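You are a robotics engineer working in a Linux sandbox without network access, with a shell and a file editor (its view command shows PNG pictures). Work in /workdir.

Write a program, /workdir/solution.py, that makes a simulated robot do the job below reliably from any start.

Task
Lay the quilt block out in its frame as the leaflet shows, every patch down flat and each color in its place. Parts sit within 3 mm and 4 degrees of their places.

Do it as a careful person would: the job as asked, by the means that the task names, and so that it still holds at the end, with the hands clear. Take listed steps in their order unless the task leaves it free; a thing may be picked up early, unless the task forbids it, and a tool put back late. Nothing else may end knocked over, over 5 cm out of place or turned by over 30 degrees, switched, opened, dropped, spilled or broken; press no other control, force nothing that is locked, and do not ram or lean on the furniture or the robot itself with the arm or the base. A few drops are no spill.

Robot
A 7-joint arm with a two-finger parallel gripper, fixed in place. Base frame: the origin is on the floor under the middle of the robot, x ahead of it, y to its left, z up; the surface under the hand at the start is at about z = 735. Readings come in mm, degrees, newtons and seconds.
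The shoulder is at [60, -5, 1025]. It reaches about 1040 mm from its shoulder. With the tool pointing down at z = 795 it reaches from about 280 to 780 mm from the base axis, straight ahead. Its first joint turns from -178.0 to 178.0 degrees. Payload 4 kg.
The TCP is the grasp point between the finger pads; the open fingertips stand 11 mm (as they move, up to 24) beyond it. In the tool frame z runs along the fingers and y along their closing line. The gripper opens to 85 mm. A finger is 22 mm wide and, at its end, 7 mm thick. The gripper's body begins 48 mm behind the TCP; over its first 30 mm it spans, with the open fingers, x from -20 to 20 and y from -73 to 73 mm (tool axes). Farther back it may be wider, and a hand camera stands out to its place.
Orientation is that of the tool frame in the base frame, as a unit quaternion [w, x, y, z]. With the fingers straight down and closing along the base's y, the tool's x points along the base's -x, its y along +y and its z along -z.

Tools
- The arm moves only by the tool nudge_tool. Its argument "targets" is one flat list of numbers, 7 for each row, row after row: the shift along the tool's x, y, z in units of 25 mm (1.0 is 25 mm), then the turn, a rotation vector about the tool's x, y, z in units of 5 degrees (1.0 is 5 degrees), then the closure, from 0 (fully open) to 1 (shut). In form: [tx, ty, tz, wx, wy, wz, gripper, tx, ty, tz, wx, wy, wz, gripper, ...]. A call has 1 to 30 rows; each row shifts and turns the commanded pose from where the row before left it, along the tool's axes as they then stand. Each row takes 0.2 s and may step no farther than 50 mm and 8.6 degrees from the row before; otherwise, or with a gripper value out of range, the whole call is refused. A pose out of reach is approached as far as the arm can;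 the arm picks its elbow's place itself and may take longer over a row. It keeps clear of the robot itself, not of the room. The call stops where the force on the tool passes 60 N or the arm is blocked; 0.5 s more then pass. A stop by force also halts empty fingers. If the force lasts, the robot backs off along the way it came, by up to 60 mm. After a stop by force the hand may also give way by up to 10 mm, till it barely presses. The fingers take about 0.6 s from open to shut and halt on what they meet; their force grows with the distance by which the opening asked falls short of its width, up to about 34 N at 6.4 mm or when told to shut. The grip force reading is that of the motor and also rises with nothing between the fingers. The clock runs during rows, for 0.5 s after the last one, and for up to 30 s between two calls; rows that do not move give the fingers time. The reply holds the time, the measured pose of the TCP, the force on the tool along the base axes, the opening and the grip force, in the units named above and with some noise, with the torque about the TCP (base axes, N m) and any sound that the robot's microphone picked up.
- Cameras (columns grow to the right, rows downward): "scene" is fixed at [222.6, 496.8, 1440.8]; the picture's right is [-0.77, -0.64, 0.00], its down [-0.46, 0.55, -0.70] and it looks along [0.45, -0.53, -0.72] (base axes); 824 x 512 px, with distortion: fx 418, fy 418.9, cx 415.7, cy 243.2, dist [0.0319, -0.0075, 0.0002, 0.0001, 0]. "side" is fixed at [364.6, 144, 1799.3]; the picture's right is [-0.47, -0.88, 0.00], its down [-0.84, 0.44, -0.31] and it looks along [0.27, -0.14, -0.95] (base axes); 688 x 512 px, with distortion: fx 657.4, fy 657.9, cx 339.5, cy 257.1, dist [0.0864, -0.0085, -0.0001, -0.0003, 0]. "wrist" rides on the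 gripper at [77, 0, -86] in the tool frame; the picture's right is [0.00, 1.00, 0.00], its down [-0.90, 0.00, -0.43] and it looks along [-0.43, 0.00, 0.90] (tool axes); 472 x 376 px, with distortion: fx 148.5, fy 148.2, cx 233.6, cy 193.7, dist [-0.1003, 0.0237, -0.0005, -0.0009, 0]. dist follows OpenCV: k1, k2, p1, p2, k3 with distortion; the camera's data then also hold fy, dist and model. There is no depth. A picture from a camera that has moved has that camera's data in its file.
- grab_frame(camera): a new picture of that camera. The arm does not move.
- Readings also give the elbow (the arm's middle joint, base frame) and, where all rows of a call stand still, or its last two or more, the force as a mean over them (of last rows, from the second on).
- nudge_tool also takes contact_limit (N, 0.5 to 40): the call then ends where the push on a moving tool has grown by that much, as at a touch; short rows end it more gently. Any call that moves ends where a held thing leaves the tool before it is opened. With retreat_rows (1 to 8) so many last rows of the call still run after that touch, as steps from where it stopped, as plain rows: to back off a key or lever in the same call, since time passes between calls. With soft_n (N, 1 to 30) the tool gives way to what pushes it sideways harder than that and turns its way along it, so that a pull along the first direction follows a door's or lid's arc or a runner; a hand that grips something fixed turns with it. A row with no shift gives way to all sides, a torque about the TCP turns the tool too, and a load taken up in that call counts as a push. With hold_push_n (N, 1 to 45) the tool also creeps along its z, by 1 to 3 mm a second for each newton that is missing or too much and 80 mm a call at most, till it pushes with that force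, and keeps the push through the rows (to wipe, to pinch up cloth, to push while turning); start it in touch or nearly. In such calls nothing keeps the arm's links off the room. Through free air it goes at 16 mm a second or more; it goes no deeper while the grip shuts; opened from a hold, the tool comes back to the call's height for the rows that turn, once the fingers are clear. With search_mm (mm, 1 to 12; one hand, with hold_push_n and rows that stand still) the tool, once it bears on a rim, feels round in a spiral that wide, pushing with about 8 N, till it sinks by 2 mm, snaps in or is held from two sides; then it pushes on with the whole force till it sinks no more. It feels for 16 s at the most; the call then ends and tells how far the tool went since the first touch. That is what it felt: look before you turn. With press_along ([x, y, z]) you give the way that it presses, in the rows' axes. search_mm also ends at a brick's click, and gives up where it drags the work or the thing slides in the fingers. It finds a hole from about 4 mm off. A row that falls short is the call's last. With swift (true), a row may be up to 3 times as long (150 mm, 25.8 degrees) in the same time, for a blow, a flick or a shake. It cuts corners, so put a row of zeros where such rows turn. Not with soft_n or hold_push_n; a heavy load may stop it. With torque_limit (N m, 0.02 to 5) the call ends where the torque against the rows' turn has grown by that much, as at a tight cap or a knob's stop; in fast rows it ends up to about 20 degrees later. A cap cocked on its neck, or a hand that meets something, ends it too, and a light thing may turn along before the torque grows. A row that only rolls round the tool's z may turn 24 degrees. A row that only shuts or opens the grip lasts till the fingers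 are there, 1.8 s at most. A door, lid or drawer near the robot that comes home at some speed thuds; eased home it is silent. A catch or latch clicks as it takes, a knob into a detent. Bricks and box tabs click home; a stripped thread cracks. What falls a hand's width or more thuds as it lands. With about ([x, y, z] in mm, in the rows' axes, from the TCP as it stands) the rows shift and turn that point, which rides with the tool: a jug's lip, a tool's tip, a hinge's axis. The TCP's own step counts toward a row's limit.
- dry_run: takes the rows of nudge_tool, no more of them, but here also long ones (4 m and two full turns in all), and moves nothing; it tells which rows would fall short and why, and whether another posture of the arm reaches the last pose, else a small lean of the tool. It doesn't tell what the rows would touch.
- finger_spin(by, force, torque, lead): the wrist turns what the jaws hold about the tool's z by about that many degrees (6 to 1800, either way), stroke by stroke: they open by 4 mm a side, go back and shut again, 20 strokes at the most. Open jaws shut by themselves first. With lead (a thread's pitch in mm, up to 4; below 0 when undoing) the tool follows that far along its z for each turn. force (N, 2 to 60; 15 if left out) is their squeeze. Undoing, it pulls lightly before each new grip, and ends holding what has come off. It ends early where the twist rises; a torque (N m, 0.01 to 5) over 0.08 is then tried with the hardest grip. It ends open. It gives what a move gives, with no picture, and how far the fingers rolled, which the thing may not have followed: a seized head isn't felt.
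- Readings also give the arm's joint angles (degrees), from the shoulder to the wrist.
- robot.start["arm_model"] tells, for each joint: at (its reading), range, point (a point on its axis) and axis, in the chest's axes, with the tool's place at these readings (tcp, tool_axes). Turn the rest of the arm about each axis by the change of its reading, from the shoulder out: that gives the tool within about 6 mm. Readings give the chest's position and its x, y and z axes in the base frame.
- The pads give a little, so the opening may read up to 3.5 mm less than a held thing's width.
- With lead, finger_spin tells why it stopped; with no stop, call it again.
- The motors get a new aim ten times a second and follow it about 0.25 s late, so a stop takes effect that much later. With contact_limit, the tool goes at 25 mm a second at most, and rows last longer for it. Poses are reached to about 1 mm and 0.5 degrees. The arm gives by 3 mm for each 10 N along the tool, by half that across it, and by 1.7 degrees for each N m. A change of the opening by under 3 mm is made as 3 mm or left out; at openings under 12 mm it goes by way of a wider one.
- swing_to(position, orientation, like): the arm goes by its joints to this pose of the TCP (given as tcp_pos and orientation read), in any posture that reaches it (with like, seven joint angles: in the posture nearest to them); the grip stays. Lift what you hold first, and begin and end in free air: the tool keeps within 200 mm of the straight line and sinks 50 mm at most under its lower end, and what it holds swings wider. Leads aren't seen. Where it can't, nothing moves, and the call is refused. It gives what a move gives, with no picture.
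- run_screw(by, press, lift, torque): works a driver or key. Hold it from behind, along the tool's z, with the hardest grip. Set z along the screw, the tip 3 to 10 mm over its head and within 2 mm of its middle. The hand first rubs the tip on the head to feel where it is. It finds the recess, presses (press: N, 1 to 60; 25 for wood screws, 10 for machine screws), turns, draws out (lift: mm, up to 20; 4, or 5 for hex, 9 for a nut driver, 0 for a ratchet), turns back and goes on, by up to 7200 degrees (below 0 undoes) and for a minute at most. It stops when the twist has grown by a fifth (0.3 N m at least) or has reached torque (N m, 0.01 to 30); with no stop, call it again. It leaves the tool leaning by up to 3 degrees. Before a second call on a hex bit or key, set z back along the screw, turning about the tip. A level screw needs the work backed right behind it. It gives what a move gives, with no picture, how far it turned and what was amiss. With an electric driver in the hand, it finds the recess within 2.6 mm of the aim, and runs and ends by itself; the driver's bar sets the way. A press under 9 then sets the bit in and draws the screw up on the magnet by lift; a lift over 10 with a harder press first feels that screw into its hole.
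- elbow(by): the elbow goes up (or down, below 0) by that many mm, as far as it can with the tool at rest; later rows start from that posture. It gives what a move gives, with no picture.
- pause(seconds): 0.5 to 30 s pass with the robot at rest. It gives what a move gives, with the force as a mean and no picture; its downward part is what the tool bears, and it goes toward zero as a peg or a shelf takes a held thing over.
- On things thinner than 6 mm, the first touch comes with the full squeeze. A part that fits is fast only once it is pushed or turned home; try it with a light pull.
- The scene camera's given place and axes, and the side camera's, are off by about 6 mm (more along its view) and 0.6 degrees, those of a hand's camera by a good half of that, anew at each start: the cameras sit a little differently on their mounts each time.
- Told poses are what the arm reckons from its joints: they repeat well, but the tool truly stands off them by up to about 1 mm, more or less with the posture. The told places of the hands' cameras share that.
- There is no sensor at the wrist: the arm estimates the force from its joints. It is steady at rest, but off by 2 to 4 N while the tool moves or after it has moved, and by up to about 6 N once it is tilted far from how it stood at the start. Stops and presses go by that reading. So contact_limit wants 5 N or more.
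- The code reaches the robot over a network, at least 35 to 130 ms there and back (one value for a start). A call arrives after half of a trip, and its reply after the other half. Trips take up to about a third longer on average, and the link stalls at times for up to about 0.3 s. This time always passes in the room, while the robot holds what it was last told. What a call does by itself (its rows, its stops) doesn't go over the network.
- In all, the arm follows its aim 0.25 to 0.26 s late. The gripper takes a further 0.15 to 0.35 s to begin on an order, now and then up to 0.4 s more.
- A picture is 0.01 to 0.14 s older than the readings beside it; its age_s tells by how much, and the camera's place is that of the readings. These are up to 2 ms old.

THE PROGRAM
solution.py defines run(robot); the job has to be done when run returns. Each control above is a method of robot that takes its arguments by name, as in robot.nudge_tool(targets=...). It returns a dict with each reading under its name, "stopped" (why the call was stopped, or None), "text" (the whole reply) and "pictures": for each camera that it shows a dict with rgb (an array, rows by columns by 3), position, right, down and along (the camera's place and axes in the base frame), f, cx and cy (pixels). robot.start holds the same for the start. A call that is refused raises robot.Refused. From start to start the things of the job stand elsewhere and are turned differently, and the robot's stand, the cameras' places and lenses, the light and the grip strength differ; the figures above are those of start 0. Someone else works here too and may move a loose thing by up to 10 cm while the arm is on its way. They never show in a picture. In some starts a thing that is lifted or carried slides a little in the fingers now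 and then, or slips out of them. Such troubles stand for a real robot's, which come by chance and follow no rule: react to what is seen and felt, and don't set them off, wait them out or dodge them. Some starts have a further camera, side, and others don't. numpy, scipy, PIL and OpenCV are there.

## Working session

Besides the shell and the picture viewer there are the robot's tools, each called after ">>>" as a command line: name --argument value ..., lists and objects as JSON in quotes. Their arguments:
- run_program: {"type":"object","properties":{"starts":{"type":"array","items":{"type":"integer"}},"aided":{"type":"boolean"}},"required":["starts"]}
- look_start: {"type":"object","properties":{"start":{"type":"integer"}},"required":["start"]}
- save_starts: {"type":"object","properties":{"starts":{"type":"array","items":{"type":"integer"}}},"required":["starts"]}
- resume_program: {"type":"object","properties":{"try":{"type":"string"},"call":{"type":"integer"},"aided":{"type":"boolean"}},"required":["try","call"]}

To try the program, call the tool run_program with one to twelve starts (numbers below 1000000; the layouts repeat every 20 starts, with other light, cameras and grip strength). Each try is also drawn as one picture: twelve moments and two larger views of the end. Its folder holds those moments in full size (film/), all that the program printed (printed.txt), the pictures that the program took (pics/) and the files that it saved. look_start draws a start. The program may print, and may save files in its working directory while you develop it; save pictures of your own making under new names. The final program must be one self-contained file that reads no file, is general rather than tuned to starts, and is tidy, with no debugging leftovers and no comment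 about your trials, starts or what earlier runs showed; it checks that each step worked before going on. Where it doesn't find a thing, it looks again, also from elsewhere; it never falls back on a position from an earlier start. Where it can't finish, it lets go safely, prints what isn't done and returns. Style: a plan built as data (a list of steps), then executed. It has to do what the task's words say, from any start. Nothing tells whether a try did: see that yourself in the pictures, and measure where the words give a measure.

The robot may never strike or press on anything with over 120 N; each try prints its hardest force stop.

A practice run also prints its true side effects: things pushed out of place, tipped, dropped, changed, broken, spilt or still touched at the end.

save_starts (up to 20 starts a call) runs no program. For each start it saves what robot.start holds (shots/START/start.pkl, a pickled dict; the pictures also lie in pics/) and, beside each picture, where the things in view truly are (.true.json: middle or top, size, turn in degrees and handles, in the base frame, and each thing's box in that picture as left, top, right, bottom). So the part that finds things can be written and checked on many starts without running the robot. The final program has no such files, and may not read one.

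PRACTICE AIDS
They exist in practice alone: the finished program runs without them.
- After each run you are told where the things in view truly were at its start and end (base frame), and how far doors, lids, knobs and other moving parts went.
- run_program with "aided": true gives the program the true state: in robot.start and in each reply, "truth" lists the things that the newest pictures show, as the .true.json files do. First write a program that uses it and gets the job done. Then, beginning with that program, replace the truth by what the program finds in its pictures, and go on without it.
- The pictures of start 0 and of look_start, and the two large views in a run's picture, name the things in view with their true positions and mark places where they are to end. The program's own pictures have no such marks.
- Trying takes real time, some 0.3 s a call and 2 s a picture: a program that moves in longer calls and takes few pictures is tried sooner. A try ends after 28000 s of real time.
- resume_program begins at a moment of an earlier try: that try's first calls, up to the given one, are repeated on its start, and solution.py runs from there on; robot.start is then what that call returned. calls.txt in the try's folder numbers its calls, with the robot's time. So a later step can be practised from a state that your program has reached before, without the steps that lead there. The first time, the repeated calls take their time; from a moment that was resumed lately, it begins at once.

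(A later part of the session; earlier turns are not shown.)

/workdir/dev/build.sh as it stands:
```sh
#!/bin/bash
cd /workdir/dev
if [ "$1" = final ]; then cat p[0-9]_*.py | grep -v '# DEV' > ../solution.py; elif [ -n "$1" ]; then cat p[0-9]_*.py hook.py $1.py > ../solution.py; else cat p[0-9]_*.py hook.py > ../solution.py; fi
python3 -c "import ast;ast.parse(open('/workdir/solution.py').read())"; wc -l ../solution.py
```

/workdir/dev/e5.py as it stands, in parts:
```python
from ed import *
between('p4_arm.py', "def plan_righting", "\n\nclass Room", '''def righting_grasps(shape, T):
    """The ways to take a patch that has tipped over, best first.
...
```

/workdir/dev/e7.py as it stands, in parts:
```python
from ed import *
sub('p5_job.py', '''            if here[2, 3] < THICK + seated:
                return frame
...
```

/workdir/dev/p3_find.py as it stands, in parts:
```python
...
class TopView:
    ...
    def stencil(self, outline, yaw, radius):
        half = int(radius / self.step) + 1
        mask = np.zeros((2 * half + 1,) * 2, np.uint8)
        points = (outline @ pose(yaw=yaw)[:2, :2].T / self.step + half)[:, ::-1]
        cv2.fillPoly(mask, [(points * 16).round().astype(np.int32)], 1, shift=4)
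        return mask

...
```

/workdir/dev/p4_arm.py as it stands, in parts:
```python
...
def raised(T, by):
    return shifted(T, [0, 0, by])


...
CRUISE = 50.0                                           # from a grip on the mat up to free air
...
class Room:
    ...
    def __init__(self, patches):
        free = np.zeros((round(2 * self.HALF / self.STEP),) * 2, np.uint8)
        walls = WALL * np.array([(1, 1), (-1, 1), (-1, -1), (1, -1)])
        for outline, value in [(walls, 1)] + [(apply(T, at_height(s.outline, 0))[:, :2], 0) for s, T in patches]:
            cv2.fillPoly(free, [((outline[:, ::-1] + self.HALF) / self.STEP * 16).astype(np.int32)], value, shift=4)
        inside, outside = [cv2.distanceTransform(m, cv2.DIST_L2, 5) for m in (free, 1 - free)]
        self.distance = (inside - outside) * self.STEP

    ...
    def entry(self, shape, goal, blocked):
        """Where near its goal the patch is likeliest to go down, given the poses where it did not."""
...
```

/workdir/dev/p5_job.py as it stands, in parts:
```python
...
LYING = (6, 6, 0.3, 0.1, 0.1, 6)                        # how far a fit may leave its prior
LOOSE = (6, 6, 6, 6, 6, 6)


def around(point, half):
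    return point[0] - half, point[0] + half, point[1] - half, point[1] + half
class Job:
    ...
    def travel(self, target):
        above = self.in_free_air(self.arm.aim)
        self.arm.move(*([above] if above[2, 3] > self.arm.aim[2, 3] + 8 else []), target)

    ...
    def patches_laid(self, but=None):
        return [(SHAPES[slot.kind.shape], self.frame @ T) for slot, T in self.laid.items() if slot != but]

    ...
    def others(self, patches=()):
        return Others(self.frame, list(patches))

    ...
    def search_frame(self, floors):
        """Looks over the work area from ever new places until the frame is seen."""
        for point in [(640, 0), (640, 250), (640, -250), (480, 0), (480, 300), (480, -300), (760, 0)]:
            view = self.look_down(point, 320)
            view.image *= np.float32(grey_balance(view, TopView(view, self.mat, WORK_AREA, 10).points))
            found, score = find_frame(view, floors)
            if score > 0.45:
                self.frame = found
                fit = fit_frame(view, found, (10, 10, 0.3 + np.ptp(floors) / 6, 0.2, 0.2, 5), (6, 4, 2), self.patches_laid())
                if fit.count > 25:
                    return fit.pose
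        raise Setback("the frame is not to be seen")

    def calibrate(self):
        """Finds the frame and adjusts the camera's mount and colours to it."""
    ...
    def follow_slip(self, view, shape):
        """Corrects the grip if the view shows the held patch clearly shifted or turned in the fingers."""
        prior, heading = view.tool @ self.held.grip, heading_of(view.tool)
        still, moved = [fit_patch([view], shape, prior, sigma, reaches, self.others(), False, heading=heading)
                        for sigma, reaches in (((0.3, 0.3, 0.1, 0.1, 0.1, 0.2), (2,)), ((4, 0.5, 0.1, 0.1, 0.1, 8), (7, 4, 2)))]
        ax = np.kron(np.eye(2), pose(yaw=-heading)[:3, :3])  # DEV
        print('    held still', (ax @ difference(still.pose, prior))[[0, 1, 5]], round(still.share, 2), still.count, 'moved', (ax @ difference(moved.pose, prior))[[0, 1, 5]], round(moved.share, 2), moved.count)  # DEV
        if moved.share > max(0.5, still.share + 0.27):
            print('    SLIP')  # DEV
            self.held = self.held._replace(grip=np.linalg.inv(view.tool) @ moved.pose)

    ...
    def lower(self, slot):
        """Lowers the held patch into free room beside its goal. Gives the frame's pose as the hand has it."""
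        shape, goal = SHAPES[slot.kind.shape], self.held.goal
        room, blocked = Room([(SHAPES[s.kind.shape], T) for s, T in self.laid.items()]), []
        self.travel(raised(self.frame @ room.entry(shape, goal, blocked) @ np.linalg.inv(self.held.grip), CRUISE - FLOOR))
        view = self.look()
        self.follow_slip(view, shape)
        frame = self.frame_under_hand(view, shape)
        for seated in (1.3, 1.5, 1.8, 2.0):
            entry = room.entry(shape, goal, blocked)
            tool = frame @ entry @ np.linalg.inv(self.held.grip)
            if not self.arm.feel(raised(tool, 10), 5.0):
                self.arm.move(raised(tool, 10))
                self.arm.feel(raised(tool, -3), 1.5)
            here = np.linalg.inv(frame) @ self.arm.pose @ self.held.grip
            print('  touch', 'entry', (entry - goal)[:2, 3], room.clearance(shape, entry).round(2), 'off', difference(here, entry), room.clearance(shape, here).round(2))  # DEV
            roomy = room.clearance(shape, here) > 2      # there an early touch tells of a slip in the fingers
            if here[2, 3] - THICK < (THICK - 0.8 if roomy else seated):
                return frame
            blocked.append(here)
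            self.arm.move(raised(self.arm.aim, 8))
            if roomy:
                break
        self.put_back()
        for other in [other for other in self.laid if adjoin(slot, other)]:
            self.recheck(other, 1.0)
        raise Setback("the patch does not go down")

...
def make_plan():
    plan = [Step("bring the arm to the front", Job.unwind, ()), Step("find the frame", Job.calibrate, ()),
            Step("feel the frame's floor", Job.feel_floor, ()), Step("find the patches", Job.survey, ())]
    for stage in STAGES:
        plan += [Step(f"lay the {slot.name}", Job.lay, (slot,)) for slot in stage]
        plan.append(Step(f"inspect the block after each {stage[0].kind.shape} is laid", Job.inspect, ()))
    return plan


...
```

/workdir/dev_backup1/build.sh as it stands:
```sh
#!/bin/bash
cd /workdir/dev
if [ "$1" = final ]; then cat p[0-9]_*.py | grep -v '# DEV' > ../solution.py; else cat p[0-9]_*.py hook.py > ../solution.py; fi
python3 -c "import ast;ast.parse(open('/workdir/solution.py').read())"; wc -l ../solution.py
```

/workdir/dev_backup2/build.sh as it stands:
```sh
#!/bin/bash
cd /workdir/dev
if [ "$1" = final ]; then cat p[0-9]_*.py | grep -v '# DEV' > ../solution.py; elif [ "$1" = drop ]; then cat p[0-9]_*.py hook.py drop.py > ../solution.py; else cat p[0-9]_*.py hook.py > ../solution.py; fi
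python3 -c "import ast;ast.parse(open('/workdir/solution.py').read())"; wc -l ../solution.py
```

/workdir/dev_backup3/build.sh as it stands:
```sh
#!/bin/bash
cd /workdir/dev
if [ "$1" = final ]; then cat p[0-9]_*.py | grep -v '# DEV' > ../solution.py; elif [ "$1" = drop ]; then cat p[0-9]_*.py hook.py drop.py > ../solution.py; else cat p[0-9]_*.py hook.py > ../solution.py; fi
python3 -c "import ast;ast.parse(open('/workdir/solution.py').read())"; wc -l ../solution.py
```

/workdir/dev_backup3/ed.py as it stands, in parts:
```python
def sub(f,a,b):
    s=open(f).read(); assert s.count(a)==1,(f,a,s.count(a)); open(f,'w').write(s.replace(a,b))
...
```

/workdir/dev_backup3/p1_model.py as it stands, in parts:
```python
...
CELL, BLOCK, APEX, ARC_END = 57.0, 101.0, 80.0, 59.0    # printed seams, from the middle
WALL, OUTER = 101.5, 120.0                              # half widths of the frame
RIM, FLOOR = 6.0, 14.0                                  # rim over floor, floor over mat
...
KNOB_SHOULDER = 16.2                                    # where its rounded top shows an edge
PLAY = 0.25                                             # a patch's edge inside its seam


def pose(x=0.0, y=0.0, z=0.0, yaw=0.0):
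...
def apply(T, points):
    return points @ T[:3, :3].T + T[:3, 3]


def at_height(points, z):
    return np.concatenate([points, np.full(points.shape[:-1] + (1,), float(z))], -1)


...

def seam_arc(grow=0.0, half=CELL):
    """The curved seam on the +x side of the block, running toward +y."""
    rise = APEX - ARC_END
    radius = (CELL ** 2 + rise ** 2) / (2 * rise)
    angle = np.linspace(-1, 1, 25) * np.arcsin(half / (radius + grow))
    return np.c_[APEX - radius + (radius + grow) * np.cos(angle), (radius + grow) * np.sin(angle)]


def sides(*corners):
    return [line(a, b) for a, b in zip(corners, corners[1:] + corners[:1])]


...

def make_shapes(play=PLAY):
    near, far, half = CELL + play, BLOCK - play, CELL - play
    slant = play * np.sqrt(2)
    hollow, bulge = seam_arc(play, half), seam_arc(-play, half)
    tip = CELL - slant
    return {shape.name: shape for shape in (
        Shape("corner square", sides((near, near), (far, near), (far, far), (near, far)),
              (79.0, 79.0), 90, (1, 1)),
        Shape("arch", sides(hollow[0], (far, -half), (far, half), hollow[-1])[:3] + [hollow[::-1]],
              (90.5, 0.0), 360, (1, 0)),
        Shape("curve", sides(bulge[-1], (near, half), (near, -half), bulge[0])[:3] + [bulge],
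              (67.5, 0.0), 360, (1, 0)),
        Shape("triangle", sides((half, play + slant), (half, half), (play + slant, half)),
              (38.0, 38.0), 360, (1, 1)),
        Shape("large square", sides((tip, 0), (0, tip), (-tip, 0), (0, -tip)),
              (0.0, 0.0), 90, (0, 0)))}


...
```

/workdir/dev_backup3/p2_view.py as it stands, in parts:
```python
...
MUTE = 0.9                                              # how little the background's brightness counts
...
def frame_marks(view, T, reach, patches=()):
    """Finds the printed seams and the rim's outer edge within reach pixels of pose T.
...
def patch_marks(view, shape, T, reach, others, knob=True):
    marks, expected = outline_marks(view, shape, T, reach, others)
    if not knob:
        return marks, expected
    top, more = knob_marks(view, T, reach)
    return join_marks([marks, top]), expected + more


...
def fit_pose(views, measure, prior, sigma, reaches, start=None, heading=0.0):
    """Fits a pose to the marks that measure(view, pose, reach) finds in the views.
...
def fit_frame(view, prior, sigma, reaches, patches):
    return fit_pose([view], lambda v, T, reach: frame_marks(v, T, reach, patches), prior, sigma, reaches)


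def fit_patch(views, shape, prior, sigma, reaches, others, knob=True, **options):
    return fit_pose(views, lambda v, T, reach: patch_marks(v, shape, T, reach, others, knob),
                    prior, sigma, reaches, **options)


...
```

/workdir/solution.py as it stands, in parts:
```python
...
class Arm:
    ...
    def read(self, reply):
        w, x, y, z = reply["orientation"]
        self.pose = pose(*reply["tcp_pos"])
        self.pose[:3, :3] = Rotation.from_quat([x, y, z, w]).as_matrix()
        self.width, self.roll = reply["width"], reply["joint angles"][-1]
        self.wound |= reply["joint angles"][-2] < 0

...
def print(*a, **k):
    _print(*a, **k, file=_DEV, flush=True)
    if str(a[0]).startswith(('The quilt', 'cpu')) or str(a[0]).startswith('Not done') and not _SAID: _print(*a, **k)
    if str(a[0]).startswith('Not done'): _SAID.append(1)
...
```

```bash
cd /workdir/dev; cat p2_view.py
```

```text
# ---------------------------------------------------------------- pictures

FINGER_HALF_WIDTH, FINGER_THICK, FINGER_REACH = 11.0, 7.0, 24.0
BLUR = 1.0                                              # of an edge in a picture, pixels
MUTE = 0.9                                              # how little the background's brightness counts
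SWELL = 0.5                                             # gaps and shadows make a patch look larger, pixels
Marks = namedtuple("Marks", "points normals targets sigma swells")
Others = namedtuple("Others", "frame patches")          # what is round a patch


def camera_pose(picture):
    u, _, vt = np.linalg.svd(np.array([picture["right"], picture["down"], picture["along"]]).T)
    T = np.eye(4)
    T[:3, :3], T[:3, 3] = u @ vt, picture["position"]
    return T


class View:
    """A picture of the hand camera, with the tool's pose and the opening at that time."""

    def __init__(self, picture, tool_in_camera, opening, mount, balance):
        self.picture, self.opening = picture, opening
        self.told = camera_pose(picture)
        self.tool = self.told @ tool_in_camera
        self.image = np.asarray(picture["rgb"], np.float32) * np.float32(balance)
        self.correct(mount)

    def correct(self, mount, drift=np.zeros(6)):
        """mount: shift, turn, zoom and centre of the camera; drift: the arm's error here."""
        camera = self.told @ shifted(np.eye(4), mount[:3], mount[3:6])
        self.camera = shifted(camera, drift[:3], drift[3:])
        self.eye = self.camera[:3, 3]
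        picture = self.picture
        self.focal = np.array([picture["f"], picture.get("fy", picture["f"])]) * (1 + mount[6])
        self.centre = np.array([picture["cx"], picture["cy"]]) + mount[7:9]

    def anchor(self, seen, true):
        """Moves the camera so that what it shows at one pose comes to lie at the other."""
        self.camera, self.tool = [true @ np.linalg.inv(seen) @ T for T in (self.camera, self.tool)]
        self.eye = self.camera[:3, 3]

    def project(self, points):
        local = (points - self.eye) @ self.camera[:3, :3]
        x, y = np.moveaxis(local[..., :2] / np.maximum(local[..., 2:], 1.0), -1, 0)
        k1, k2, p1, p2, k3 = self.picture.get("dist", np.zeros(5))
        r2 = np.minimum(x * x + y * y, 9.0)
        radial = 1 + r2 * (k1 + r2 * (k2 + r2 * k3))
        return np.stack([x * radial + 2 * p1 * x * y + p2 * (r2 + 2 * x * x),
                         y * radial + 2 * p2 * x * y + p1 * (r2 + 2 * y * y)], -1) * self.focal + self.centre

    def sample(self, pixels):
        grid = pixels.reshape(len(pixels), -1, 2).astype(np.float32)
        values = cv2.remap(self.image, grid, None, cv2.INTER_CUBIC, borderMode=cv2.BORDER_REPLICATE)
        return np.maximum(values, 0).reshape(pixels.shape[:-1] + (3,))

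    def sees(self, points, margin=2.5):
        """Which points lie in the picture and are not behind the gripper."""
        pixels = self.project(points)
        seen = ((pixels > 5) & (pixels < np.array(self.image.shape[1::-1]) - 6)).all(-1)
        to_tool = np.linalg.inv(self.tool)
        eye = apply(to_tool, self.eye)
        ray = apply(to_tool, points) - eye
        for x in np.linspace(-1, 1, 5) * (FINGER_HALF_WIDTH + margin):
            share = (x - eye[0]) / np.minimum(ray[..., 0], -1e-6)
            y = np.abs(eye[1] + share * ray[..., 1]) - self.opening / 2
            back = FINGER_REACH - eye[2] - share * ray[..., 2]
            thick = FINGER_THICK + np.interp(back, [8, 12, 36], [0, 5, 11])
            finger = (back > -margin) & (y > -margin) & (y < thick + margin)
            seen &= ~((share < 1.02) & (finger | (back > 36 - margin)))
        return seen

    def hidden_by(self, points, patches, margin):
        """Which points lie behind or right beside these (shape, pose) patches."""
        mask = np.zeros(self.image.shape[:2], np.uint8)
        for shape, T in patches:
            for z in (0.0, -THICK):
                outline = self.project(apply(T, at_height(shape.outline, z)))
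                cv2.fillPoly(mask, [outline.round().astype(np.int32)], 1)
        mask = cv2.dilate(mask, np.ones((2 * margin + 1,) * 2, np.uint8))
        pixels = np.clip(self.project(points).round().astype(int), 0, np.array(mask.shape[::-1]) - 1)
        hidden = mask[pixels[..., 1], pixels[..., 0]] > 0
        for _, T in patches:
            hidden |= self.behind_knob(points, T)
        return hidden

    def behind_knob(self, points, T, margin=2.5):
        to_patch = np.linalg.inv(T)
        eye, local = apply(to_patch, self.eye), apply(to_patch, points)
        hidden = np.zeros(points.shape[:-1], bool)
        for z in np.linspace(0, KNOB_HEIGHT, 5):
            share = (z - eye[2]) / (local[..., 2:] - eye[2])
            hidden |= np.linalg.norm((eye + share * (local - eye))[..., :2], axis=-1) < KNOB_RADIUS + margin
        return hidden

    def profiles(self, pieces, offsets):
        """Colours across each piece of an edge, outward, with its middle and its normal."""
        pixels = self.project(pieces)
        along = unit(pixels[:, -1] - pixels[:, 0])
        normals = np.c_[-along[:, 1], along[:, 0]]
        grid = pixels[:, :, None] + normals[:, None, None] * offsets[:, None]
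        return np.sort(self.sample(grid), axis=1)[:, 2:-2].mean(1), pixels[:, 4], normals


def peak(score, offsets):
    """Where each row has its highest score, between samples, and that score (0 at an end)."""
    rows, best = np.arange(len(score)), score.argmax(1)
    i = np.clip(best, 1, len(offsets) - 2)
    a, b, c = score[rows, i - 1], score[rows, i], score[rows, i + 1]
    between = np.clip((a - c) / np.minimum(2 * (a - 2 * b + c), -1e-9), -1, 1)
    return offsets[i] + between * (offsets[1] - offsets[0]), b, best == i


def frame_marks(view, T, reach, patches=()):
    """Finds the printed seams and the rim's outer edge within reach pixels of pose T.

    Also gives how many pieces should have been in sight."""
    offsets = np.arange(-reach - 3, reach + 3.1, 0.5)
    found, expected = [], 0
    for model in (SEAMS, RIM_EDGE):
        pieces = apply(T, model)
        use = (view.sees(pieces, 4.0) & ~view.hidden_by(pieces, patches, 4)).all(1)
        if model is RIM_EDGE:
            along = unit(pieces[:, -1] - pieces[:, 0])
            use &= ((view.eye - pieces[:, 4]) * np.cross(along, [0, 0, 1])).sum(1) < 2.0
        if not use.any():
            continue
        colours, middles, normals = view.profiles(pieces[use], offsets)
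        if model is SEAMS:
            score = gaussian_filter1d(np.log(colours.mean(2) + 5), 2, axis=1, order=2) / 0.003
        else:
            warmth = colours[..., 0] - colours[..., 2]
            score = -gaussian_filter1d(warmth, 2, axis=1, order=1) / (0.025 * colours[..., 0].max(1)[:, None] + 0.5)
        where, height, inside = peak(score[:, 6:-6], offsets[6:-6])
        good = inside & (height > 1)
        found.append((model[use, 4][good], normals[good], (middles + normals * where[:, None])[good],
                      np.full(good.sum(), 0.25), np.zeros(good.sum())))
        expected += use.sum()
    return join_marks(found), expected


def join_marks(found):
    empty = (np.zeros((0, 3)), np.zeros((0, 2)), np.zeros((0, 2)), np.zeros(0), np.zeros(0))
    return Marks(*[np.concatenate(part) for part in zip(empty, *found)])


def edge_marks(view, model, T, depths, reach, colour, doubt, swell):
    """Finds these pieces of the edge of a top face within reach pixels of pose T.

    Each profile is matched with: the top's colour, the same in shade on a side face of that
    depth, and any colour beyond, whose brightness counts little as shadows and gaps change it."""
    if not len(model):
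        return join_marks([])
    pieces = apply(T, model)
    offsets = np.arange(-reach - 4, reach + 8.1, 0.5)
    colours, middles, normals = view.profiles(pieces, offsets)
    foot = view.project(pieces[:, 4] - np.outer(depths, T[:3, 2]))
    side = np.clip(((foot - middles) * normals).sum(1), 0, 5)[:, None, None, None]
    shifts = np.arange(-reach, reach + 0.1, 0.25)
    shades = np.linspace(0.2, 1.0, 5)
    s = (offsets - shifts[:, None])[None, :, None]
    window = ndtr(s + 3.0) * ndtr(side + 3.0 - s)
    beyond = ndtr((s - side) / BLUR)
    top = 1 - ndtr(s / BLUR)
    own = top + shades[:, None] * (1 - top - beyond)
    window, beyond = np.broadcast_to(window, own.shape), np.broadcast_to(beyond, own.shape)
    aa, ab, bb = [(window * u * v).sum(-1)[..., None] for u, v in ((own, own), (own, beyond), (beyond, beyond))]
    ay, by, y = [(window * u) @ colours[:, None] for u in (own, beyond, 1.0)]
    inner, outer = (bb * ay - ab * by) / (aa * bb - ab * ab), (aa * by - ab * ay) / (aa * bb - ab * ab)
    ground = unit(by + 4 * bb)

    def product(u, v):
        return (u * v).sum(-1) - MUTE * (u * ground).sum(-1) * (v * ground).sum(-1)

    yy = (window * ((colours ** 2).sum(-1)[:, None, None] - MUTE * (ground @ colours[:, None].swapaxes(2, 3)) ** 2)).sum(-1)
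    misfit = yy - product(inner, ay) - product(outer, by)
    spread = yy - product(y, y) / window.sum(-1)
    off_hue = np.linalg.norm(unit(inner + 4) - unit(colour + 4), axis=-1)
    cost = np.log((misfit + 30) / (spread + 30)) + ((shades - 0.55) / 0.8) ** 2 + (off_hue / 0.12) ** 2
    where, height, inside = peak(-cost.min(2), shifts)
    good = inside & (height > 0.7)
    where -= 0.12 + 0.15 * side.ravel()                 # the edge is rounded and catches light
    sigma = 0.25 + 0.05 * side.ravel() + 0.6 * np.exp(-np.maximum(height, 0)) + doubt
    return Marks(model[good, 4], normals[good], (middles + normals * where[:, None])[good], sigma[good],
                 np.full(good.sum(), swell))


def colour_at(view, points, use):
    return np.median(view.sample(view.project(points))[use], axis=0) if use.any() else np.ones(3)


def outline_marks(view, shape, T, reach, others):
    """The marks of a patch's outline, and how many should have been in sight."""
    pieces, normals = apply(T, shape.pieces), shape.normals @ T[:3, :3].T
    use = (view.sees(pieces) & ~view.behind_knob(pieces, T)).mean(1) > 0.85
    beside = pieces[:, 4] + 3.5 * normals
    x, y, z = np.abs(apply(np.linalg.inv(others.frame), beside) - [0, 0, RIM]).T
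    abutting = (np.maximum(x, y) > WALL) & (np.maximum(x, y) < OUTER) & (z < 4)
    for other, where in others.patches:
        if np.linalg.norm(where[:3, 3] - T[:3, 3]) < shape.radius + other.radius + 5:
            use &= view.behind_knob(pieces, where, 1.0).mean(1) < 0.25
            abutting |= other.covers(where, beside)
    inside = pieces - 4.0 * normals[:, None]
    colour = colour_at(view, inside, view.sees(inside) & ~view.behind_knob(inside, T))
    return edge_marks(view, shape.pieces[use], T, THICK * ~abutting[use], reach, colour,
                      0.3 * abutting[use], SWELL), use.sum()


def knob_marks(view, T, reach):
    """The marks of a near knob's top where its side does not show, and how many were looked for."""
    pieces = apply(T, KNOB_EDGE)
    outward = unit(pieces[:, 4] - apply(T, np.array([0, 0, KNOB_SHOULDER])))
    use = view.sees(pieces).all(1) & ((unit(view.eye - pieces[:, 4]) * outward).sum(1) < 0.03)
    use &= np.linalg.norm(view.eye - T[:3, 3]) < 200
    inside = apply(T, KNOB_EDGE * [0.4, 0.4, 1])
    colour = colour_at(view, inside, view.sees(inside))
    return edge_marks(view, KNOB_EDGE[use], T, np.zeros(use.sum()), reach, colour, 0.0, 0.0), use.sum()


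def patch_marks(view, shape, T, reach, others, knob=True):
    marks, expected = outline_marks(view, shape, T, reach, others)
    if not knob:
        return marks, expected
    top, more = knob_marks(view, T, reach)
    return join_marks([marks, top]), expected + more


def misses(view, T, marks):
    return ((view.project(apply(T, marks.points)) - marks.targets) * marks.normals).sum(1)


Fit = namedtuple("Fit", "pose share count expected")


def fit_pose(views, measure, prior, sigma, reaches, start=None, heading=0.0):
    """Fits a pose to the marks that measure(view, pose, reach) finds in the views.

    sigma says how far it may leave the prior: three shifts and three turns, along axes turned
    by heading. The share of the expected marks that agree tells how good the fit is."""
    axes = block_diag(np.kron(np.eye(2), pose(yaw=heading)[:3, :3].T) / np.array(sigma, float)[:, None],
                      np.eye(len(views)))
    T, swell = prior if start is None else start, np.zeros(len(views))

    def residuals(trial):
        return np.concatenate([misses(view, trial, marks) + s * marks.swells
                               for view, s, (marks, _) in zip(views, swell, found)])

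    for reach in reaches:
        found = [measure(view, T, reach) for view in views]
        noise, expected = np.concatenate([marks.sigma for marks, _ in found]), sum(n for _, n in found)
        if len(noise) < 3:
            return Fit(T, 0.0, 0, expected)
        for widen in (2.0 * reach, reach, reach / 2, 1.0, 1.0):
            r = residuals(T)
            J = np.stack([(residuals(shifted(T, d[:3], d[3:])) - r) / 0.01 for d in 0.01 * np.eye(6)], 1)
            J = np.c_[J, block_diag(*[marks.swells[:, None] for marks, _ in found])]
            weight = 1 / (noise ** 2 + (r / (1.5 * max(widen, 1.0))) ** 2)
            step = -np.linalg.solve(J.T @ (J * weight[:, None]) + axes.T @ axes,
                                    J.T @ (weight * r) + axes.T @ axes @ np.r_[difference(T, prior), swell])
            T, swell = shifted(T, step[:3], step[3:6]), np.clip(swell + step[6:], -2, 2)
    count = int((np.abs(residuals(T)) < 0.55 + noise).sum())
    return Fit(T, count / expected, count, expected)


def fit_frame(view, prior, sigma, reaches, patches):
    return fit_pose([view], lambda v, T, reach: frame_marks(v, T, reach, patches), prior, sigma, reaches)


def fit_patch(views, shape, prior, sigma, reaches, others, knob=True, **options):
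    return fit_pose(views, lambda v, T, reach: patch_marks(v, shape, T, reach, others, knob),
                    prior, sigma, reaches, **options)


def calibrate(views, frame, patches=()):
    """Adjusts the camera's mount and the frame's pose to several views of the frame."""
    sigma = np.r_[20, 20, 20, 0.3, 0.3, 5, 3, 3, 3, 0.4, 0.4, 0.4, 0.01, 1, 1,
                  np.tile([0.4, 0.4, 0.4, 0.08, 0.08, 0.08], len(views))]

    def settle(x):
        for view, drift in zip(views, x[15:].reshape(-1, 6)):
            view.correct(x[6:15], drift)
        return shifted(frame, x[:3], x[3:6])

    def residuals(x, found, scale):
        T = settle(x)
        r = np.concatenate([misses(view, T, marks) for view, (marks, _) in zip(views, found)]) / scale
        return np.r_[np.sign(r) * np.sqrt(4 * np.log1p(r * r / 4)), x / sigma]

    x = np.zeros(len(sigma))
    for reach in (9, 6, 3, 2):
        T = settle(x)
        found = [frame_marks(view, T, reach, patches) for view in views]
        x = least_squares(residuals, x, x_scale=sigma, args=(found, 0.1 * reach), max_nfev=12).x
    T = settle(x)
    agree = sum((np.abs(misses(view, T, marks)) < 0.6).sum() for view, (marks, _) in zip(views, found))
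    return x[6:15], T, agree / max(1, sum(expected for _, expected in found))
```

```bash
cd /workdir/dev; cat p3_find.py
```

```text
# ---------------------------------------------------------------- finding things

TABLE = 735.0                                           # rough height of the work top
WORK_AREA = (330.0, 880.0, -560.0, 560.0)               # x and y range of the search
HUES = {"navy": (98, 40, 0.15, 9), "teal": (185, 45, 0.18, 9),         # hue and its spread,
        "pink": (24, 38, 0.25, 9), "yellow": (-80, 19, 0.42, 9),        # least and most strength
        "wood": (-51, 24, 0.16, 0.9)}
Kind = namedtuple("Kind", "shape colour")


class TopView:
    """A view redrawn as the level plane z seen from above; rows run along x, columns along y."""

    def __init__(self, view, z, area, step):
        x, y = np.meshgrid(np.arange(area[0], area[1], step), np.arange(area[2], area[3], step), indexing="ij")
        self.step, self.points = step, at_height(np.stack([x, y], -1), z)
        slant = np.linalg.norm(self.points[..., :2] - view.eye[:2], axis=-1) / (view.eye[2] - z)
        self.seen = (view.sees(self.points, 3.0) & (slant < 1.6)).astype(np.float32)
        self.rgb = cv2.GaussianBlur(view.sample(view.project(self.points)), (0, 0), 0.7)

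    def stencil(self, outline, yaw, radius):
        half = int(radius / self.step) + 1
        mask = np.zeros((2 * half + 1,) * 2, np.uint8)
        points = (outline @ pose(yaw=yaw)[:2, :2].T / self.step + half)[:, ::-1]
        cv2.fillPoly(mask, [(points * 16).round().astype(np.int32)], 1, shift=4)
        return mask

    def mean(self, values, stencil, weights):
        """The weighted mean of the values under the stencil at every place, and its weight."""
        kernel = stencil.astype(np.float32) / stencil.sum()
        total, share = [cv2.filter2D(v, -1, kernel, borderType=cv2.BORDER_CONSTANT)
                        for v in (values * weights, weights)]
        return total / np.maximum(share, 0.05), share


def likeness(rgb, colour):
    """How much each pixel is of that colour; about 1 more on it than on the grey mat."""
    r, g, b = np.moveaxis(np.log(rgb + 8), -1, 0)
    strength = np.hypot(r - g, b - g)
    if colour == "cream on white":
        return np.clip(np.minimum(r - b - 0.11, 0.36 - r + b) / 0.06, 0, 1) * (strength < 0.25)
    if colour == "cream":
        plain = np.clip((0.32 - strength) / 0.1, 0, 1)
        return plain * (0.6 * np.clip((r - b - 0.02) / 0.14, 0, 1) + 0.5 * np.clip(g - np.median(g), -0.3, 1.2))
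    hue, width, least, most = HUES[colour]
    off = np.abs(wrap(np.degrees(np.arctan2(b - g, r - g)) - hue))
    return (np.clip((width - off) / (0.3 * width), 0, 1)
            * np.clip(np.minimum(strength - least, most - strength) / 0.12, 0, 1))


def grey_balance(view, points):
    """Gains that make the picture grey at most of these points."""
    colours = view.sample(view.project(points))[view.sees(points)] + 1
    gains = np.median(colours.mean(1, keepdims=True) / colours, axis=0)
    return gains / gains.mean()


def find_frame(view, floors):
    """The best match for the wooden rim, tried at these floor heights, and its score."""
    square = np.array([(1, 1), (-1, 1), (-1, -1), (1, -1)])
    best, score = None, 0.0
    for z in floors:
        top = TopView(view, z + RIM, WORK_AREA, 4.0)
        wood = likeness(top.rgb, "wood")
        for yaw in range(-45, 45, 3):
            a, b, c, d = [top.stencil(square * half, yaw, 1.42 * (OUTER + 10))
                          for half in (WALL - 12, WALL, OUTER, OUTER + 10)]
            (rim, share), (beside, _) = [top.mean(wood, s, top.seen) for s in (c - b, d - c + b - a)]
            match = (rim - beside) * np.clip(share / 0.7, 0, 1)
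            if match.max() > score:
                score = match.max()
                best = pose(*top.points.reshape(-1, 3)[match.argmax(), :2], z, yaw)
    return best, score


def find_knobs(view, z, area, step, known):
    """For each place in the area, how much the level z looks like the top of an unknown knob."""
    top = TopView(view, z, area, step)
    wood = likeness(top.rgb, "wood") * ~view.hidden_by(top.points, known, 0)
    disc, inner, outer = [top.stencil(unit(KNOB_EDGE[..., :2].reshape(-1, 2)) * r, 0, 20) for r in (3, 14, 19)]
    return top.mean(wood, disc, top.seen)[0] - 2.5 * top.mean(wood, outer - inner, top.seen)[0]


def find_patches(view, kind, z, area, known=(), slack=5.0, step=2.5):
    """(score, pose) of all that looks like such a patch with its top at about height z.

    The known patches are left out; a knob has to show within slack of where it belongs."""
    shape = SHAPES[kind.shape]
    top = TopView(view, z, area, step)
    like = likeness(top.rgb, kind.colour)
    weights = top.seen * ~view.hidden_by(top.points, known, 0)
    if (like * weights).sum() * step ** 2 < 300:
        return []
    weights *= 1 - 0.9 * likeness(top.rgb, "wood") * (1 - np.clip(like, 0, 1))
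    yaws = np.arange(0, shape.period, 6)
    grow = cv2.getStructuringElement(cv2.MORPH_ELLIPSE, (2 * round(7 / step) + 1,) * 2)
    scores = []
    for yaw in yaws:
        inside = top.stencil(shape.outline, yaw, shape.radius + 10)
        ring = cv2.dilate(inside, grow) - inside
        (own, share), (beside, _) = top.mean(like, inside, weights), top.mean(like, ring, weights)
        scores.append((own - beside) * np.clip(share / 0.7, 0, 1))
    knobs = maximum_filter(find_knobs(view, z + KNOB_HEIGHT, area, step, known), 2 * round(slack / step) + 1)
    best, turn = np.max(scores, axis=0) * np.clip(0.4 + 1.5 * knobs, 0.4, 1), np.argmax(scores, axis=0)
    peaks = np.argwhere((best > 0.22) & (best == maximum_filter(best, round(40 / step))))
    found = [(best[i, j], pose(*top.points[i, j], yaws[turn[i, j]])) for i, j in peaks]
    return sorted(found, key=lambda item: -item[0])


def surface_of(shape):
    """Points all over a patch, their outward normals scaled by area, and which lie on the knob."""
    step = np.sqrt(cv2.contourArea(shape.outline.astype(np.float32)) / 45)
    grid = at_height(step * np.mgrid[-12:13, -12:13].reshape(2, -1).T + (step / 4, 0), 0.0)
    face, up = grid[shape.covers(np.eye(4), grid)], np.array([0, 0, 1.0])
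    parts = [(face, up * step ** 2), (face - THICK * up, -up * step ** 2),
             (shape.pieces[:, 4] - THICK / 2 * up, shape.normals * THICK * 12)]
    plate, ring = sum(len(points) for points, _ in parts), KNOB_EDGE[:, 4] * [1, 1, 0]
    parts += [(ring + z * up, unit(ring) * 32) for z in (5, 13)] + [(0.6 * ring[::2] + KNOB_HEIGHT * up, up * 22)]
    points, normals = [np.concatenate(part) for part in zip(*[np.broadcast_arrays(*part) for part in parts])]
    return points, normals, np.arange(len(points)) >= plate


class Evidence:
    """What one view says for and against a patch of this kind being seen near a place.

    A colour that the frame or a known patch would show there anyway says nothing."""

    def __init__(self, view, kind, place, others):
        top = TopView(view, place[2], (place[0] - 120, place[0] + 120, place[1] - 120, place[1] + 120), 1.0)
        self.eye, self.corner = view.eye, top.points[0, 0]
        eye, points = [apply(np.linalg.inv(others.frame), p) for p in (view.eye, top.points)]
        out = [np.abs(eye + (points - eye) * (z - eye[2]) / (points[..., 2:] - eye[2]))[..., :2].max(-1)
               for z in (RIM, 0, -FLOOR)]
        rim = (np.max(out[:2], 0) > WALL - 2) & (np.min(out, 0) < OUTER + 2)
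        knobs = np.any([rim] + [view.behind_knob(top.points, T, 1.5) for _, T in others.patches], 0)
        like, wood = likeness(top.rgb, kind.colour), likeness(top.rgb, "wood")
        if kind.colour == "cream":
            like = np.maximum(likeness(top.rgb, "cream on white"), np.clip(1.7 * like, 0, 1) * (out[0] > WALL))
        alike = [(shape, T) for shape, T in others.patches if shape.name == kind.shape or kind.colour in ("teal", "pink")]
        plate = np.minimum(2 * like - 1, 1 - view.hidden_by(top.points, alike, 1))
        knob = 2 * np.minimum(2 * wood - 1, 1 - knobs)
        self.maps = np.float32([np.maximum(plate, wood * ~rim - 1), knob, np.maximum(knob, 2 * like - 2)]) * top.seen

    def blurred(self, by):
        return np.stack([cv2.GaussianBlur(layer, (0, 0), by) for layer in self.maps])

    def weigh(self, maps, surface, poses):
        """For each pose: the evidence under the patch's image, and that image's area."""
        points, normals, on_knob = surface
        turn, shift = np.float32(poses[:, :3, :3]), np.float32(poses[:, :3, 3] - self.eye)
        rays = np.float32(points) @ turn.swapaxes(1, 2) + shift[:, None]
        cells = rays[..., :2] * ((self.corner[2] - self.eye[2]) / rays[..., 2:]) + (self.eye - self.corner)[:2] + 0.5
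        i, j = np.moveaxis(np.clip(cells, 0, min(maps.shape[1:]) - 1).astype(int), -1, 0)
        facing = ((shift / shift[:, 2:])[:, None] @ turn)[:, 0]
        areas = np.maximum(facing @ normals.T, 0)
        return (maps[on_knob * (1 + (facing[:, 2:] < 0)), i, j] * areas).sum(1), areas.sum(1)


def find_stray(view, kind, place, others):
    """How strongly a knob and that colour show near this place without a known patch, and where."""
    evidence = Evidence(view, kind, place, others)
    plate, knob = np.maximum(evidence.maps[:2], 0)
    score = np.sqrt(cv2.GaussianBlur(plate, (0, 0), 10) * cv2.GaussianBlur(knob, (0, 0), 4))
    return score.max(), pose(*evidence.corner + [*np.unravel_index(score.argmax(), score.shape), 0])


class Relief:
    """The height of the mat, the frame and the known patches round a place."""

    def __init__(self, place, others):
        self.corner = np.round(place[:2]) - 150
        self.heights = np.full((300, 300), others.frame[2, 3] - FLOOR, np.float32)
        square = np.array([(1, 1), (-1, 1), (-1, -1), (1, -1)])
        parts = [(others.frame, at_height(OUTER * square, RIM)), (others.frame, at_height(WALL * square, 0))]
        parts += [(T, at_height(shape.outline, 0)) for shape, T in others.patches]
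        for T, outline in parts + [(T, KNOB_EDGE[:, 4]) for _, T in others.patches]:
            points = apply(T, outline)
            cv2.fillPoly(self.heights, [(points[:, 1::-1] - self.corner[::-1]).round().astype(np.int32)], points[0, 2])

    def gap(self, points):
        """How far each point is over what lies under it."""
        i, j = np.moveaxis(np.clip(points[..., :2] - self.corner + 0.5, 0, 299).astype(int), -1, 0)
        return points[..., 2] - self.heights[i, j]


def find_any_way_up(views, kind, place, others):
    """The pose of a patch near this place, whichever way up it is, and how well it shows (up to 1)."""
    shape, rng = SHAPES[kind.shape], np.random.default_rng(0)
    surface, evidence = surface_of(shape), [Evidence(view, kind, place, others) for view in views]
    middle, mat, relief = surface[0].mean(0), others.frame[2, 3] - FLOOR, Relief(place, others)

    def weigh(turns, middles):
        poses = np.tile(np.eye(4), (len(middles), 1, 1))
        poses[:, :3, :3], poses[:, :3, 3] = turns.as_matrix(), middles - turns.apply(middle)
        found, area = np.sum([e.weigh(layers, surface, poses) for e, layers in zip(evidence, maps)], 0)
        gaps = relief.gap(surface[0] @ poses[:, :3, :3].swapaxes(1, 2) + poses[:, None, :3, 3])
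        unreal = np.clip(-gaps - 1.5, 0, 3).sum(1) + np.maximum(gaps.min(1) - 3, 0)
        return found + 0.15 * area - 40 * unreal, found / area, poses

    maps = [e.blurred(3.0) for e in evidence]
    turns = Rotation.from_euler("ZXY", rng.uniform(-1, 1, (40000, 3)) * [180, 35, 180], degrees=True)
    middles = rng.uniform(-1, 1, (40000, 3)) * [35, 35, 20] + [*place[:2], mat + 22]
    score = weigh(turns, middles)[0]
    for keep, blur, reach in ((400, 3.0, 5.0), (150, 2.0, 3.0), (40, 1.0, 1.5), (12, 0.7, 0.7)):
        best = np.argsort(-score)[:keep]
        maps, turns, middles = [e.blurred(blur) for e in evidence], turns[best], middles[best]
        for _ in range(12):
            each = np.arange(keep).repeat(12)
            noise = rng.normal(0, reach, (len(each), 6)) * (rng.random((len(each), 6)) < 0.5)
            noise[::12] = 0
            turns = turns[each] * Rotation.from_rotvec(noise[:, 3:] * [1.5, 5, 1.5], degrees=True)
            middles = middles[each] + noise[:, :3]
            score, quality, poses = weigh(turns, middles)
            best = score.reshape(keep, 12).argmax(1) + 12 * np.arange(keep)
            turns, middles, score, quality, poses = turns[best], middles[best], score[best], quality[best], poses[best]
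    return poses[score.argmax()], quality[score.argmax()]
```

```bash
cd /workdir; cp -r dev dev_backup4; cd dev; ./build.sh final; python3 - <<'E'
import ast,re,collections
src=open('/workdir/solution.py').read(); t=ast.parse(src)
words=collections.Counter(re.findall(r'[A-Za-z_]\w*',re.sub(r'#.*','',src)))
for n in ast.walk(t):
    if isinstance(n,(ast.FunctionDef,ast.ClassDef)) and words[n.name]<2: print('unused def',n.name)
    if isinstance(n,ast.FunctionDef):
        st={x.id for x in ast.walk(n) if isinstance(x,ast.Name) and isinstance(x.ctx,ast.Store)}|{a.arg for a in n.args.args}
        ld={x.id for x in ast.walk(n) if isinstance(x,ast.Name) and isinstance(x.ctx,ast.Load)}
        u=st-ld-{'_','self'}
        if u: print('unused local',n.name,u)
        if n.args.defaults: print('   defaults',n.name,[a.arg for a in n.args.args[-len(n.args.defaults):]])
    if isinstance(n,(ast.Import,ast.ImportFrom)):
        for a in n.names:
            if words[a.asname or a.name]<2: print('unused import',a.name)
for n in t.body:
    if isinstance(n,ast.Assign):
        for x in ast.walk(n):
            if isinstance(x,ast.Name) and isinstance(x.ctx,ast.Store) and words[x.id]<2: print('unused const',x.id)
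attrs=collections.defaultdict(set)
for n in ast.walk(t):
    if isinstance(n,ast.Attribute): attrs[n.attr].add(type(n.ctx).__name__)
print([a for a,c in attrs.items() if c=={'Store'}])
for i,l in enumerate(src.split('\n'),1):
    if len(l)>120: print(i,len(l),l.strip()[:90])
print(re.findall(r'.*(?:open\(|print\(|truth|DEV|pickle|imwrite).*',src))
E
cat ed.py
```

```text
1498 ../solution.py
   defaults pose ['x', 'y', 'z', 'yaw']
   defaults shifted ['rotvec']
   defaults wrap ['period']
   defaults seam_arc ['grow', 'half']
   defaults make_shapes ['play']
   defaults frame_marks ['patches']
   defaults patch_marks ['knob']
   defaults fit_pose ['start', 'heading']
   defaults fit_patch ['knob']
   defaults calibrate ['patches']
   defaults find_patches ['known', 'slack', 'step']
   defaults tool_pose ['lean']
   defaults place_of ['spread']
   defaults in_place ['margin']
   defaults correct ['drift']
   defaults sees ['margin']
   defaults behind_knob ['margin']
   defaults clearance ['shifts']
   defaults look_down ['height', 'turn']
   defaults patches_laid ['but']
   defaults patches_known ['but']
   defaults others ['patches']
   defaults over_frame ['margin']
   defaults track_frame ['others', 'slack']
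   defaults grip ['slack']
   defaults put_back ['height']
   defaults recheck ['crowd']
[]
330 124 yy = (window * ((colours ** 2).sum(-1)[:, None, None] - MUTE * (ground @ colours[:, None].
592 122 alike = [(shape, T) for shape, T in others.patches if shape.name == kind.shape or kind.col
1060 125 fit = fit_frame(view, found, (10, 10, 0.3 + np.ptp(floors) / 6, 0.2, 0.2, 5), (6, 4, 2), s
1299 128 for sigma, reaches in (((0.3, 0.3, 0.1, 0.1, 0.1, 0.2), (2,)), ((4, 0.5, 0.1, 0.1, 0.1, 8)
1310 122 self.travel(raised(self.frame @ room.entry(shape, goal, blocked) @ np.linalg.inv(self.held
['            print(f"Setback in \'{plan[index].name}\': {setback}")', '            print(f"Setback in clearing the hand: {setback}")', '        print("Not done:", step.name)', '        print("The quilt block is laid out.")']
def sub(f,a,b):
    s=open(f).read(); assert s.count(a)==1,(f,a,s.count(a)); open(f,'w').write(s.replace(a,b))
def between(f,a,b,new):
    s=open(f).read(); i=s.index(a); j=s.index(b,i); open(f,'w').write(s[:i]+new+s[j:])
```

View /workdir/runs/015_start47/film.png

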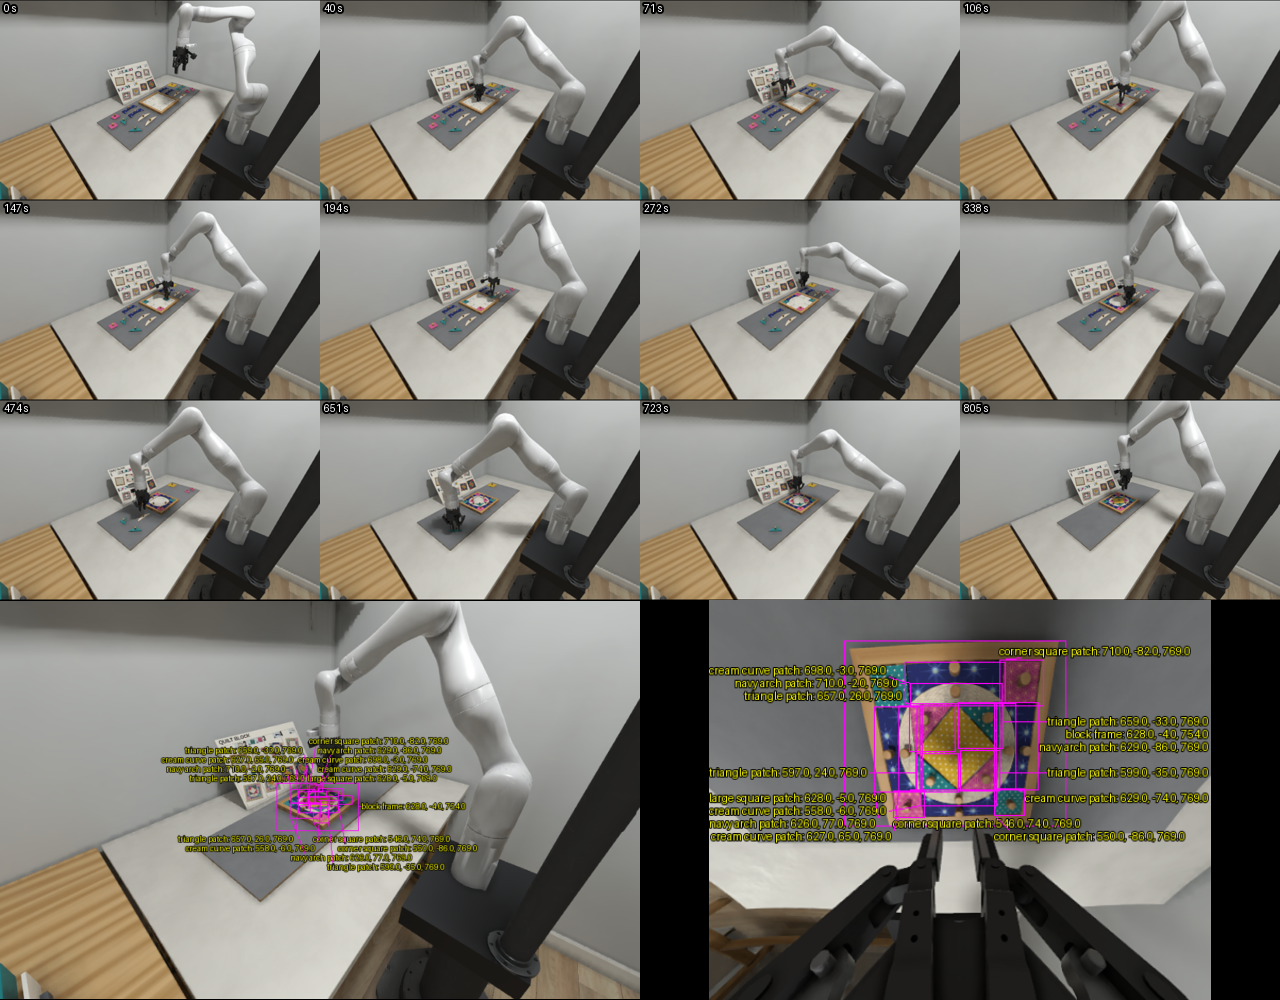

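```bash
cd /workdir/dev; cat > e8.py <<'E'
from ed import *
f='p1_model.py'
sub(f,'''def make_shapes(play=PLAY):
    near, far, half = CELL + play, BLOCK - play, CELL - play
    slant = play * np.sqrt(2)
    hollow, bulge = seam_arc(play, half), seam_arc(-play, half)
''','''def make_shapes():
    near, far, half = CELL + PLAY, BLOCK - PLAY, CELL - PLAY
    slant = PLAY * np.sqrt(2)
    hollow, bulge = seam_arc(PLAY, half), seam_arc(-PLAY, half)
''')
sub(f,'sides((half, play + slant), (half, half), (play + slant, half))','sides((half, PLAY + slant), (half, half), (PLAY + slant, half))')
sub(f,'def seam_arc(grow=0.0, half=CELL):','def seam_arc(grow, half):')
sub(f,'''PLAY = 0.25                                             # a patch's edge inside its seam
''','''PLAY = 0.25                                             # a patch's edge inside its seam
SQUARE = np.array([(1, 1), (-1, 1), (-1, -1), (1, -1)])
''')
f='p2_view.py'
sub(f,'''    yy = (window * ((colours ** 2).sum(-1)[:, None, None] - MUTE * (ground @ colours[:, None].swapaxes(2, 3)) ** 2)).sum(-1)
''','''    along_ground = ground @ colours[:, None].swapaxes(2, 3)
    yy = (window * ((colours ** 2).sum(-1)[:, None, None] - MUTE * along_ground ** 2)).sum(-1)
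''')
sub(f,'def fit_pose(views, measure, prior, sigma, reaches, start=None, heading=0.0):','def fit_pose(views, measure, prior, sigma, reaches, heading=0.0):')
sub(f,'T, swell = prior if start is None else start, np.zeros(len(views))','T, swell = prior, np.zeros(len(views))')
sub(f,'def patch_marks(view, shape, T, reach, others, knob=True):','def patch_marks(view, shape, T, reach, others, knob):')
sub(f,'''def fit_patch(views, shape, prior, sigma, reaches, others, knob=True, **options):
    return fit_pose(views, lambda v, T, reach: patch_marks(v, shape, T, reach, others, knob),
                    prior, sigma, reaches, **options)
''','''def fit_patch(views, shape, prior, sigma, reaches, others, knob=True, heading=0.0):
    return fit_pose(views, lambda v, T, reach: patch_marks(v, shape, T, reach, others, knob),
                    prior, sigma, reaches, heading)
''')
sub(f,'def calibrate(views, frame, patches=()):','def calibrate(views, frame):')
sub(f,'found = [frame_marks(view, T, reach, patches) for view in views]','found = [frame_marks(view, T, reach) for view in views]')
f='p3_find.py'
sub(f,'''    square = np.array([(1, 1), (-1, 1), (-1, -1), (1, -1)])
    best, score''','''    best, score''')
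sub(f,'top.stencil(square * half','top.stencil(SQUARE * half')
sub(f,'''        square = np.array([(1, 1), (-1, 1), (-1, -1), (1, -1)])
        parts = [(others.frame, at_height(OUTER * square, RIM)), (others.frame, at_height(WALL * square, 0))]
''','''        parts = [(others.frame, at_height(OUTER * SQUARE, RIM)), (others.frame, at_height(WALL * SQUARE, 0))]
''')
sub(f,'''        alike = [(shape, T) for shape, T in others.patches if shape.name == kind.shape or kind.colour in ("teal", "pink")]
''','''        alike = [(shape, T) for shape, T in others.patches
                 if shape.name == kind.shape or kind.colour in ("teal", "pink")]
''')
f='p4_arm.py'
sub(f,'''        walls = WALL * np.array([(1, 1), (-1, 1), (-1, -1), (1, -1)])
        for outline, value in [(walls, 1)] + [(apply(T, at_height(s.outline, 0))[:, :2], 0) for s, T in patches]:
''','''        taken = [(apply(T, at_height(shape.outline, 0))[:, :2], 0) for shape, T in patches]
        for outline, value in [(WALL * SQUARE, 1)] + taken:
''')
f='p5_job.py'
sub(f,'''                fit = fit_frame(view, found, (10, 10, 0.3 + np.ptp(floors) / 6, 0.2, 0.2, 5), (6, 4, 2), self.patches_laid())
''','''                sigma = (10, 10, 0.3 + np.ptp(floors) / 6, 0.2, 0.2, 5)
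                fit = fit_frame(view, found, sigma, (6, 4, 2), self.patches_laid())
''')
sub(f,'''        still, moved = [fit_patch([view], shape, prior, sigma, reaches, self.others(), False, heading=heading)
                        for sigma, reaches in (((0.3, 0.3, 0.1, 0.1, 0.1, 0.2), (2,)), ((4, 0.5, 0.1, 0.1, 0.1, 8), (7, 4, 2)))]
''','''        still, moved = [fit_patch([view], shape, prior, sigma, reaches, self.others(), knob=False, heading=heading)
                        for sigma, reaches in ((GRIPPED, (2,)), (SLIPPED, (7, 4, 2)))]
''')
sub(f,'''LOOSE = (6, 6, 6, 6, 6, 6)
''','''LOOSE = (6, 6, 6, 6, 6, 6)
GRIPPED = (0.3, 0.3, 0.1, 0.1, 0.1, 0.2)
SLIPPED = (4, 0.5, 0.1, 0.1, 0.1, 8)
''')
sub(f,'''        self.travel(raised(self.frame @ room.entry(shape, goal, blocked) @ np.linalg.inv(self.held.grip), CRUISE - FLOOR))
''','''        entry = room.entry(shape, goal, blocked)
        self.travel(raised(self.frame @ entry @ np.linalg.inv(self.held.grip), CRUISE - FLOOR))
''')
E
python3 e8.py; ./build.sh final; awk 'length>120' ../solution.py; tail -n 5 ../solution.py; grep -n -i "trial\|start [0-9]\|earlier\|debug\|todo" ../solution.py; cd ..; python3 -c "import solution; print(len(solution.make_plan())); [print(s.name) for s in solution.make_plan()]"; rm -rf __pycache__
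```

```text
1503 ../solution.py
            print(f"Setback in clearing the hand: {setback}")
    for step in left:
        print("Not done:", step.name)
    if not left:
        print("The quilt block is laid out.")
401:    def residuals(trial):
402:        return np.concatenate([misses(view, trial, marks) + s * marks.swells
1403:        """Measures a patch that was laid earlier, and strikes it off if it is no longer right."""
26
bring the arm to the front
find the frame
feel the frame's floor
find the patches
lay the far left teal corner square
lay the near left pink corner square
lay the near right teal corner square
lay the far right pink corner square
inspect the block after each corner square is laid
lay the far navy arch
lay the left navy arch
lay the near navy arch
lay the right navy arch
inspect the block after each arch is laid
lay the far cream curve
lay the left cream curve
lay the near cream curve
lay the right cream curve
inspect the block after each curve is laid
lay the far left pink triangle
lay the near left teal triangle
lay the near right pink triangle
lay the far right teal triangle
inspect the block after each triangle is laid
lay the middle yellow large square
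inspect the block after each large square is laid
```

```bash
cd /workdir/dev; python3 - <<'E'
from ed import *
sub('p5_job.py','f"inspect the block after each {stage[0].kind.shape} is laid"','f"inspect the block with every {stage[0].kind.shape} laid"')
E
./build.sh final; md5sum ../solution.py
```

```text
1503 ../solution.py
b934a6048d42ce678f1c0518b99def5b  ../solution.py
```

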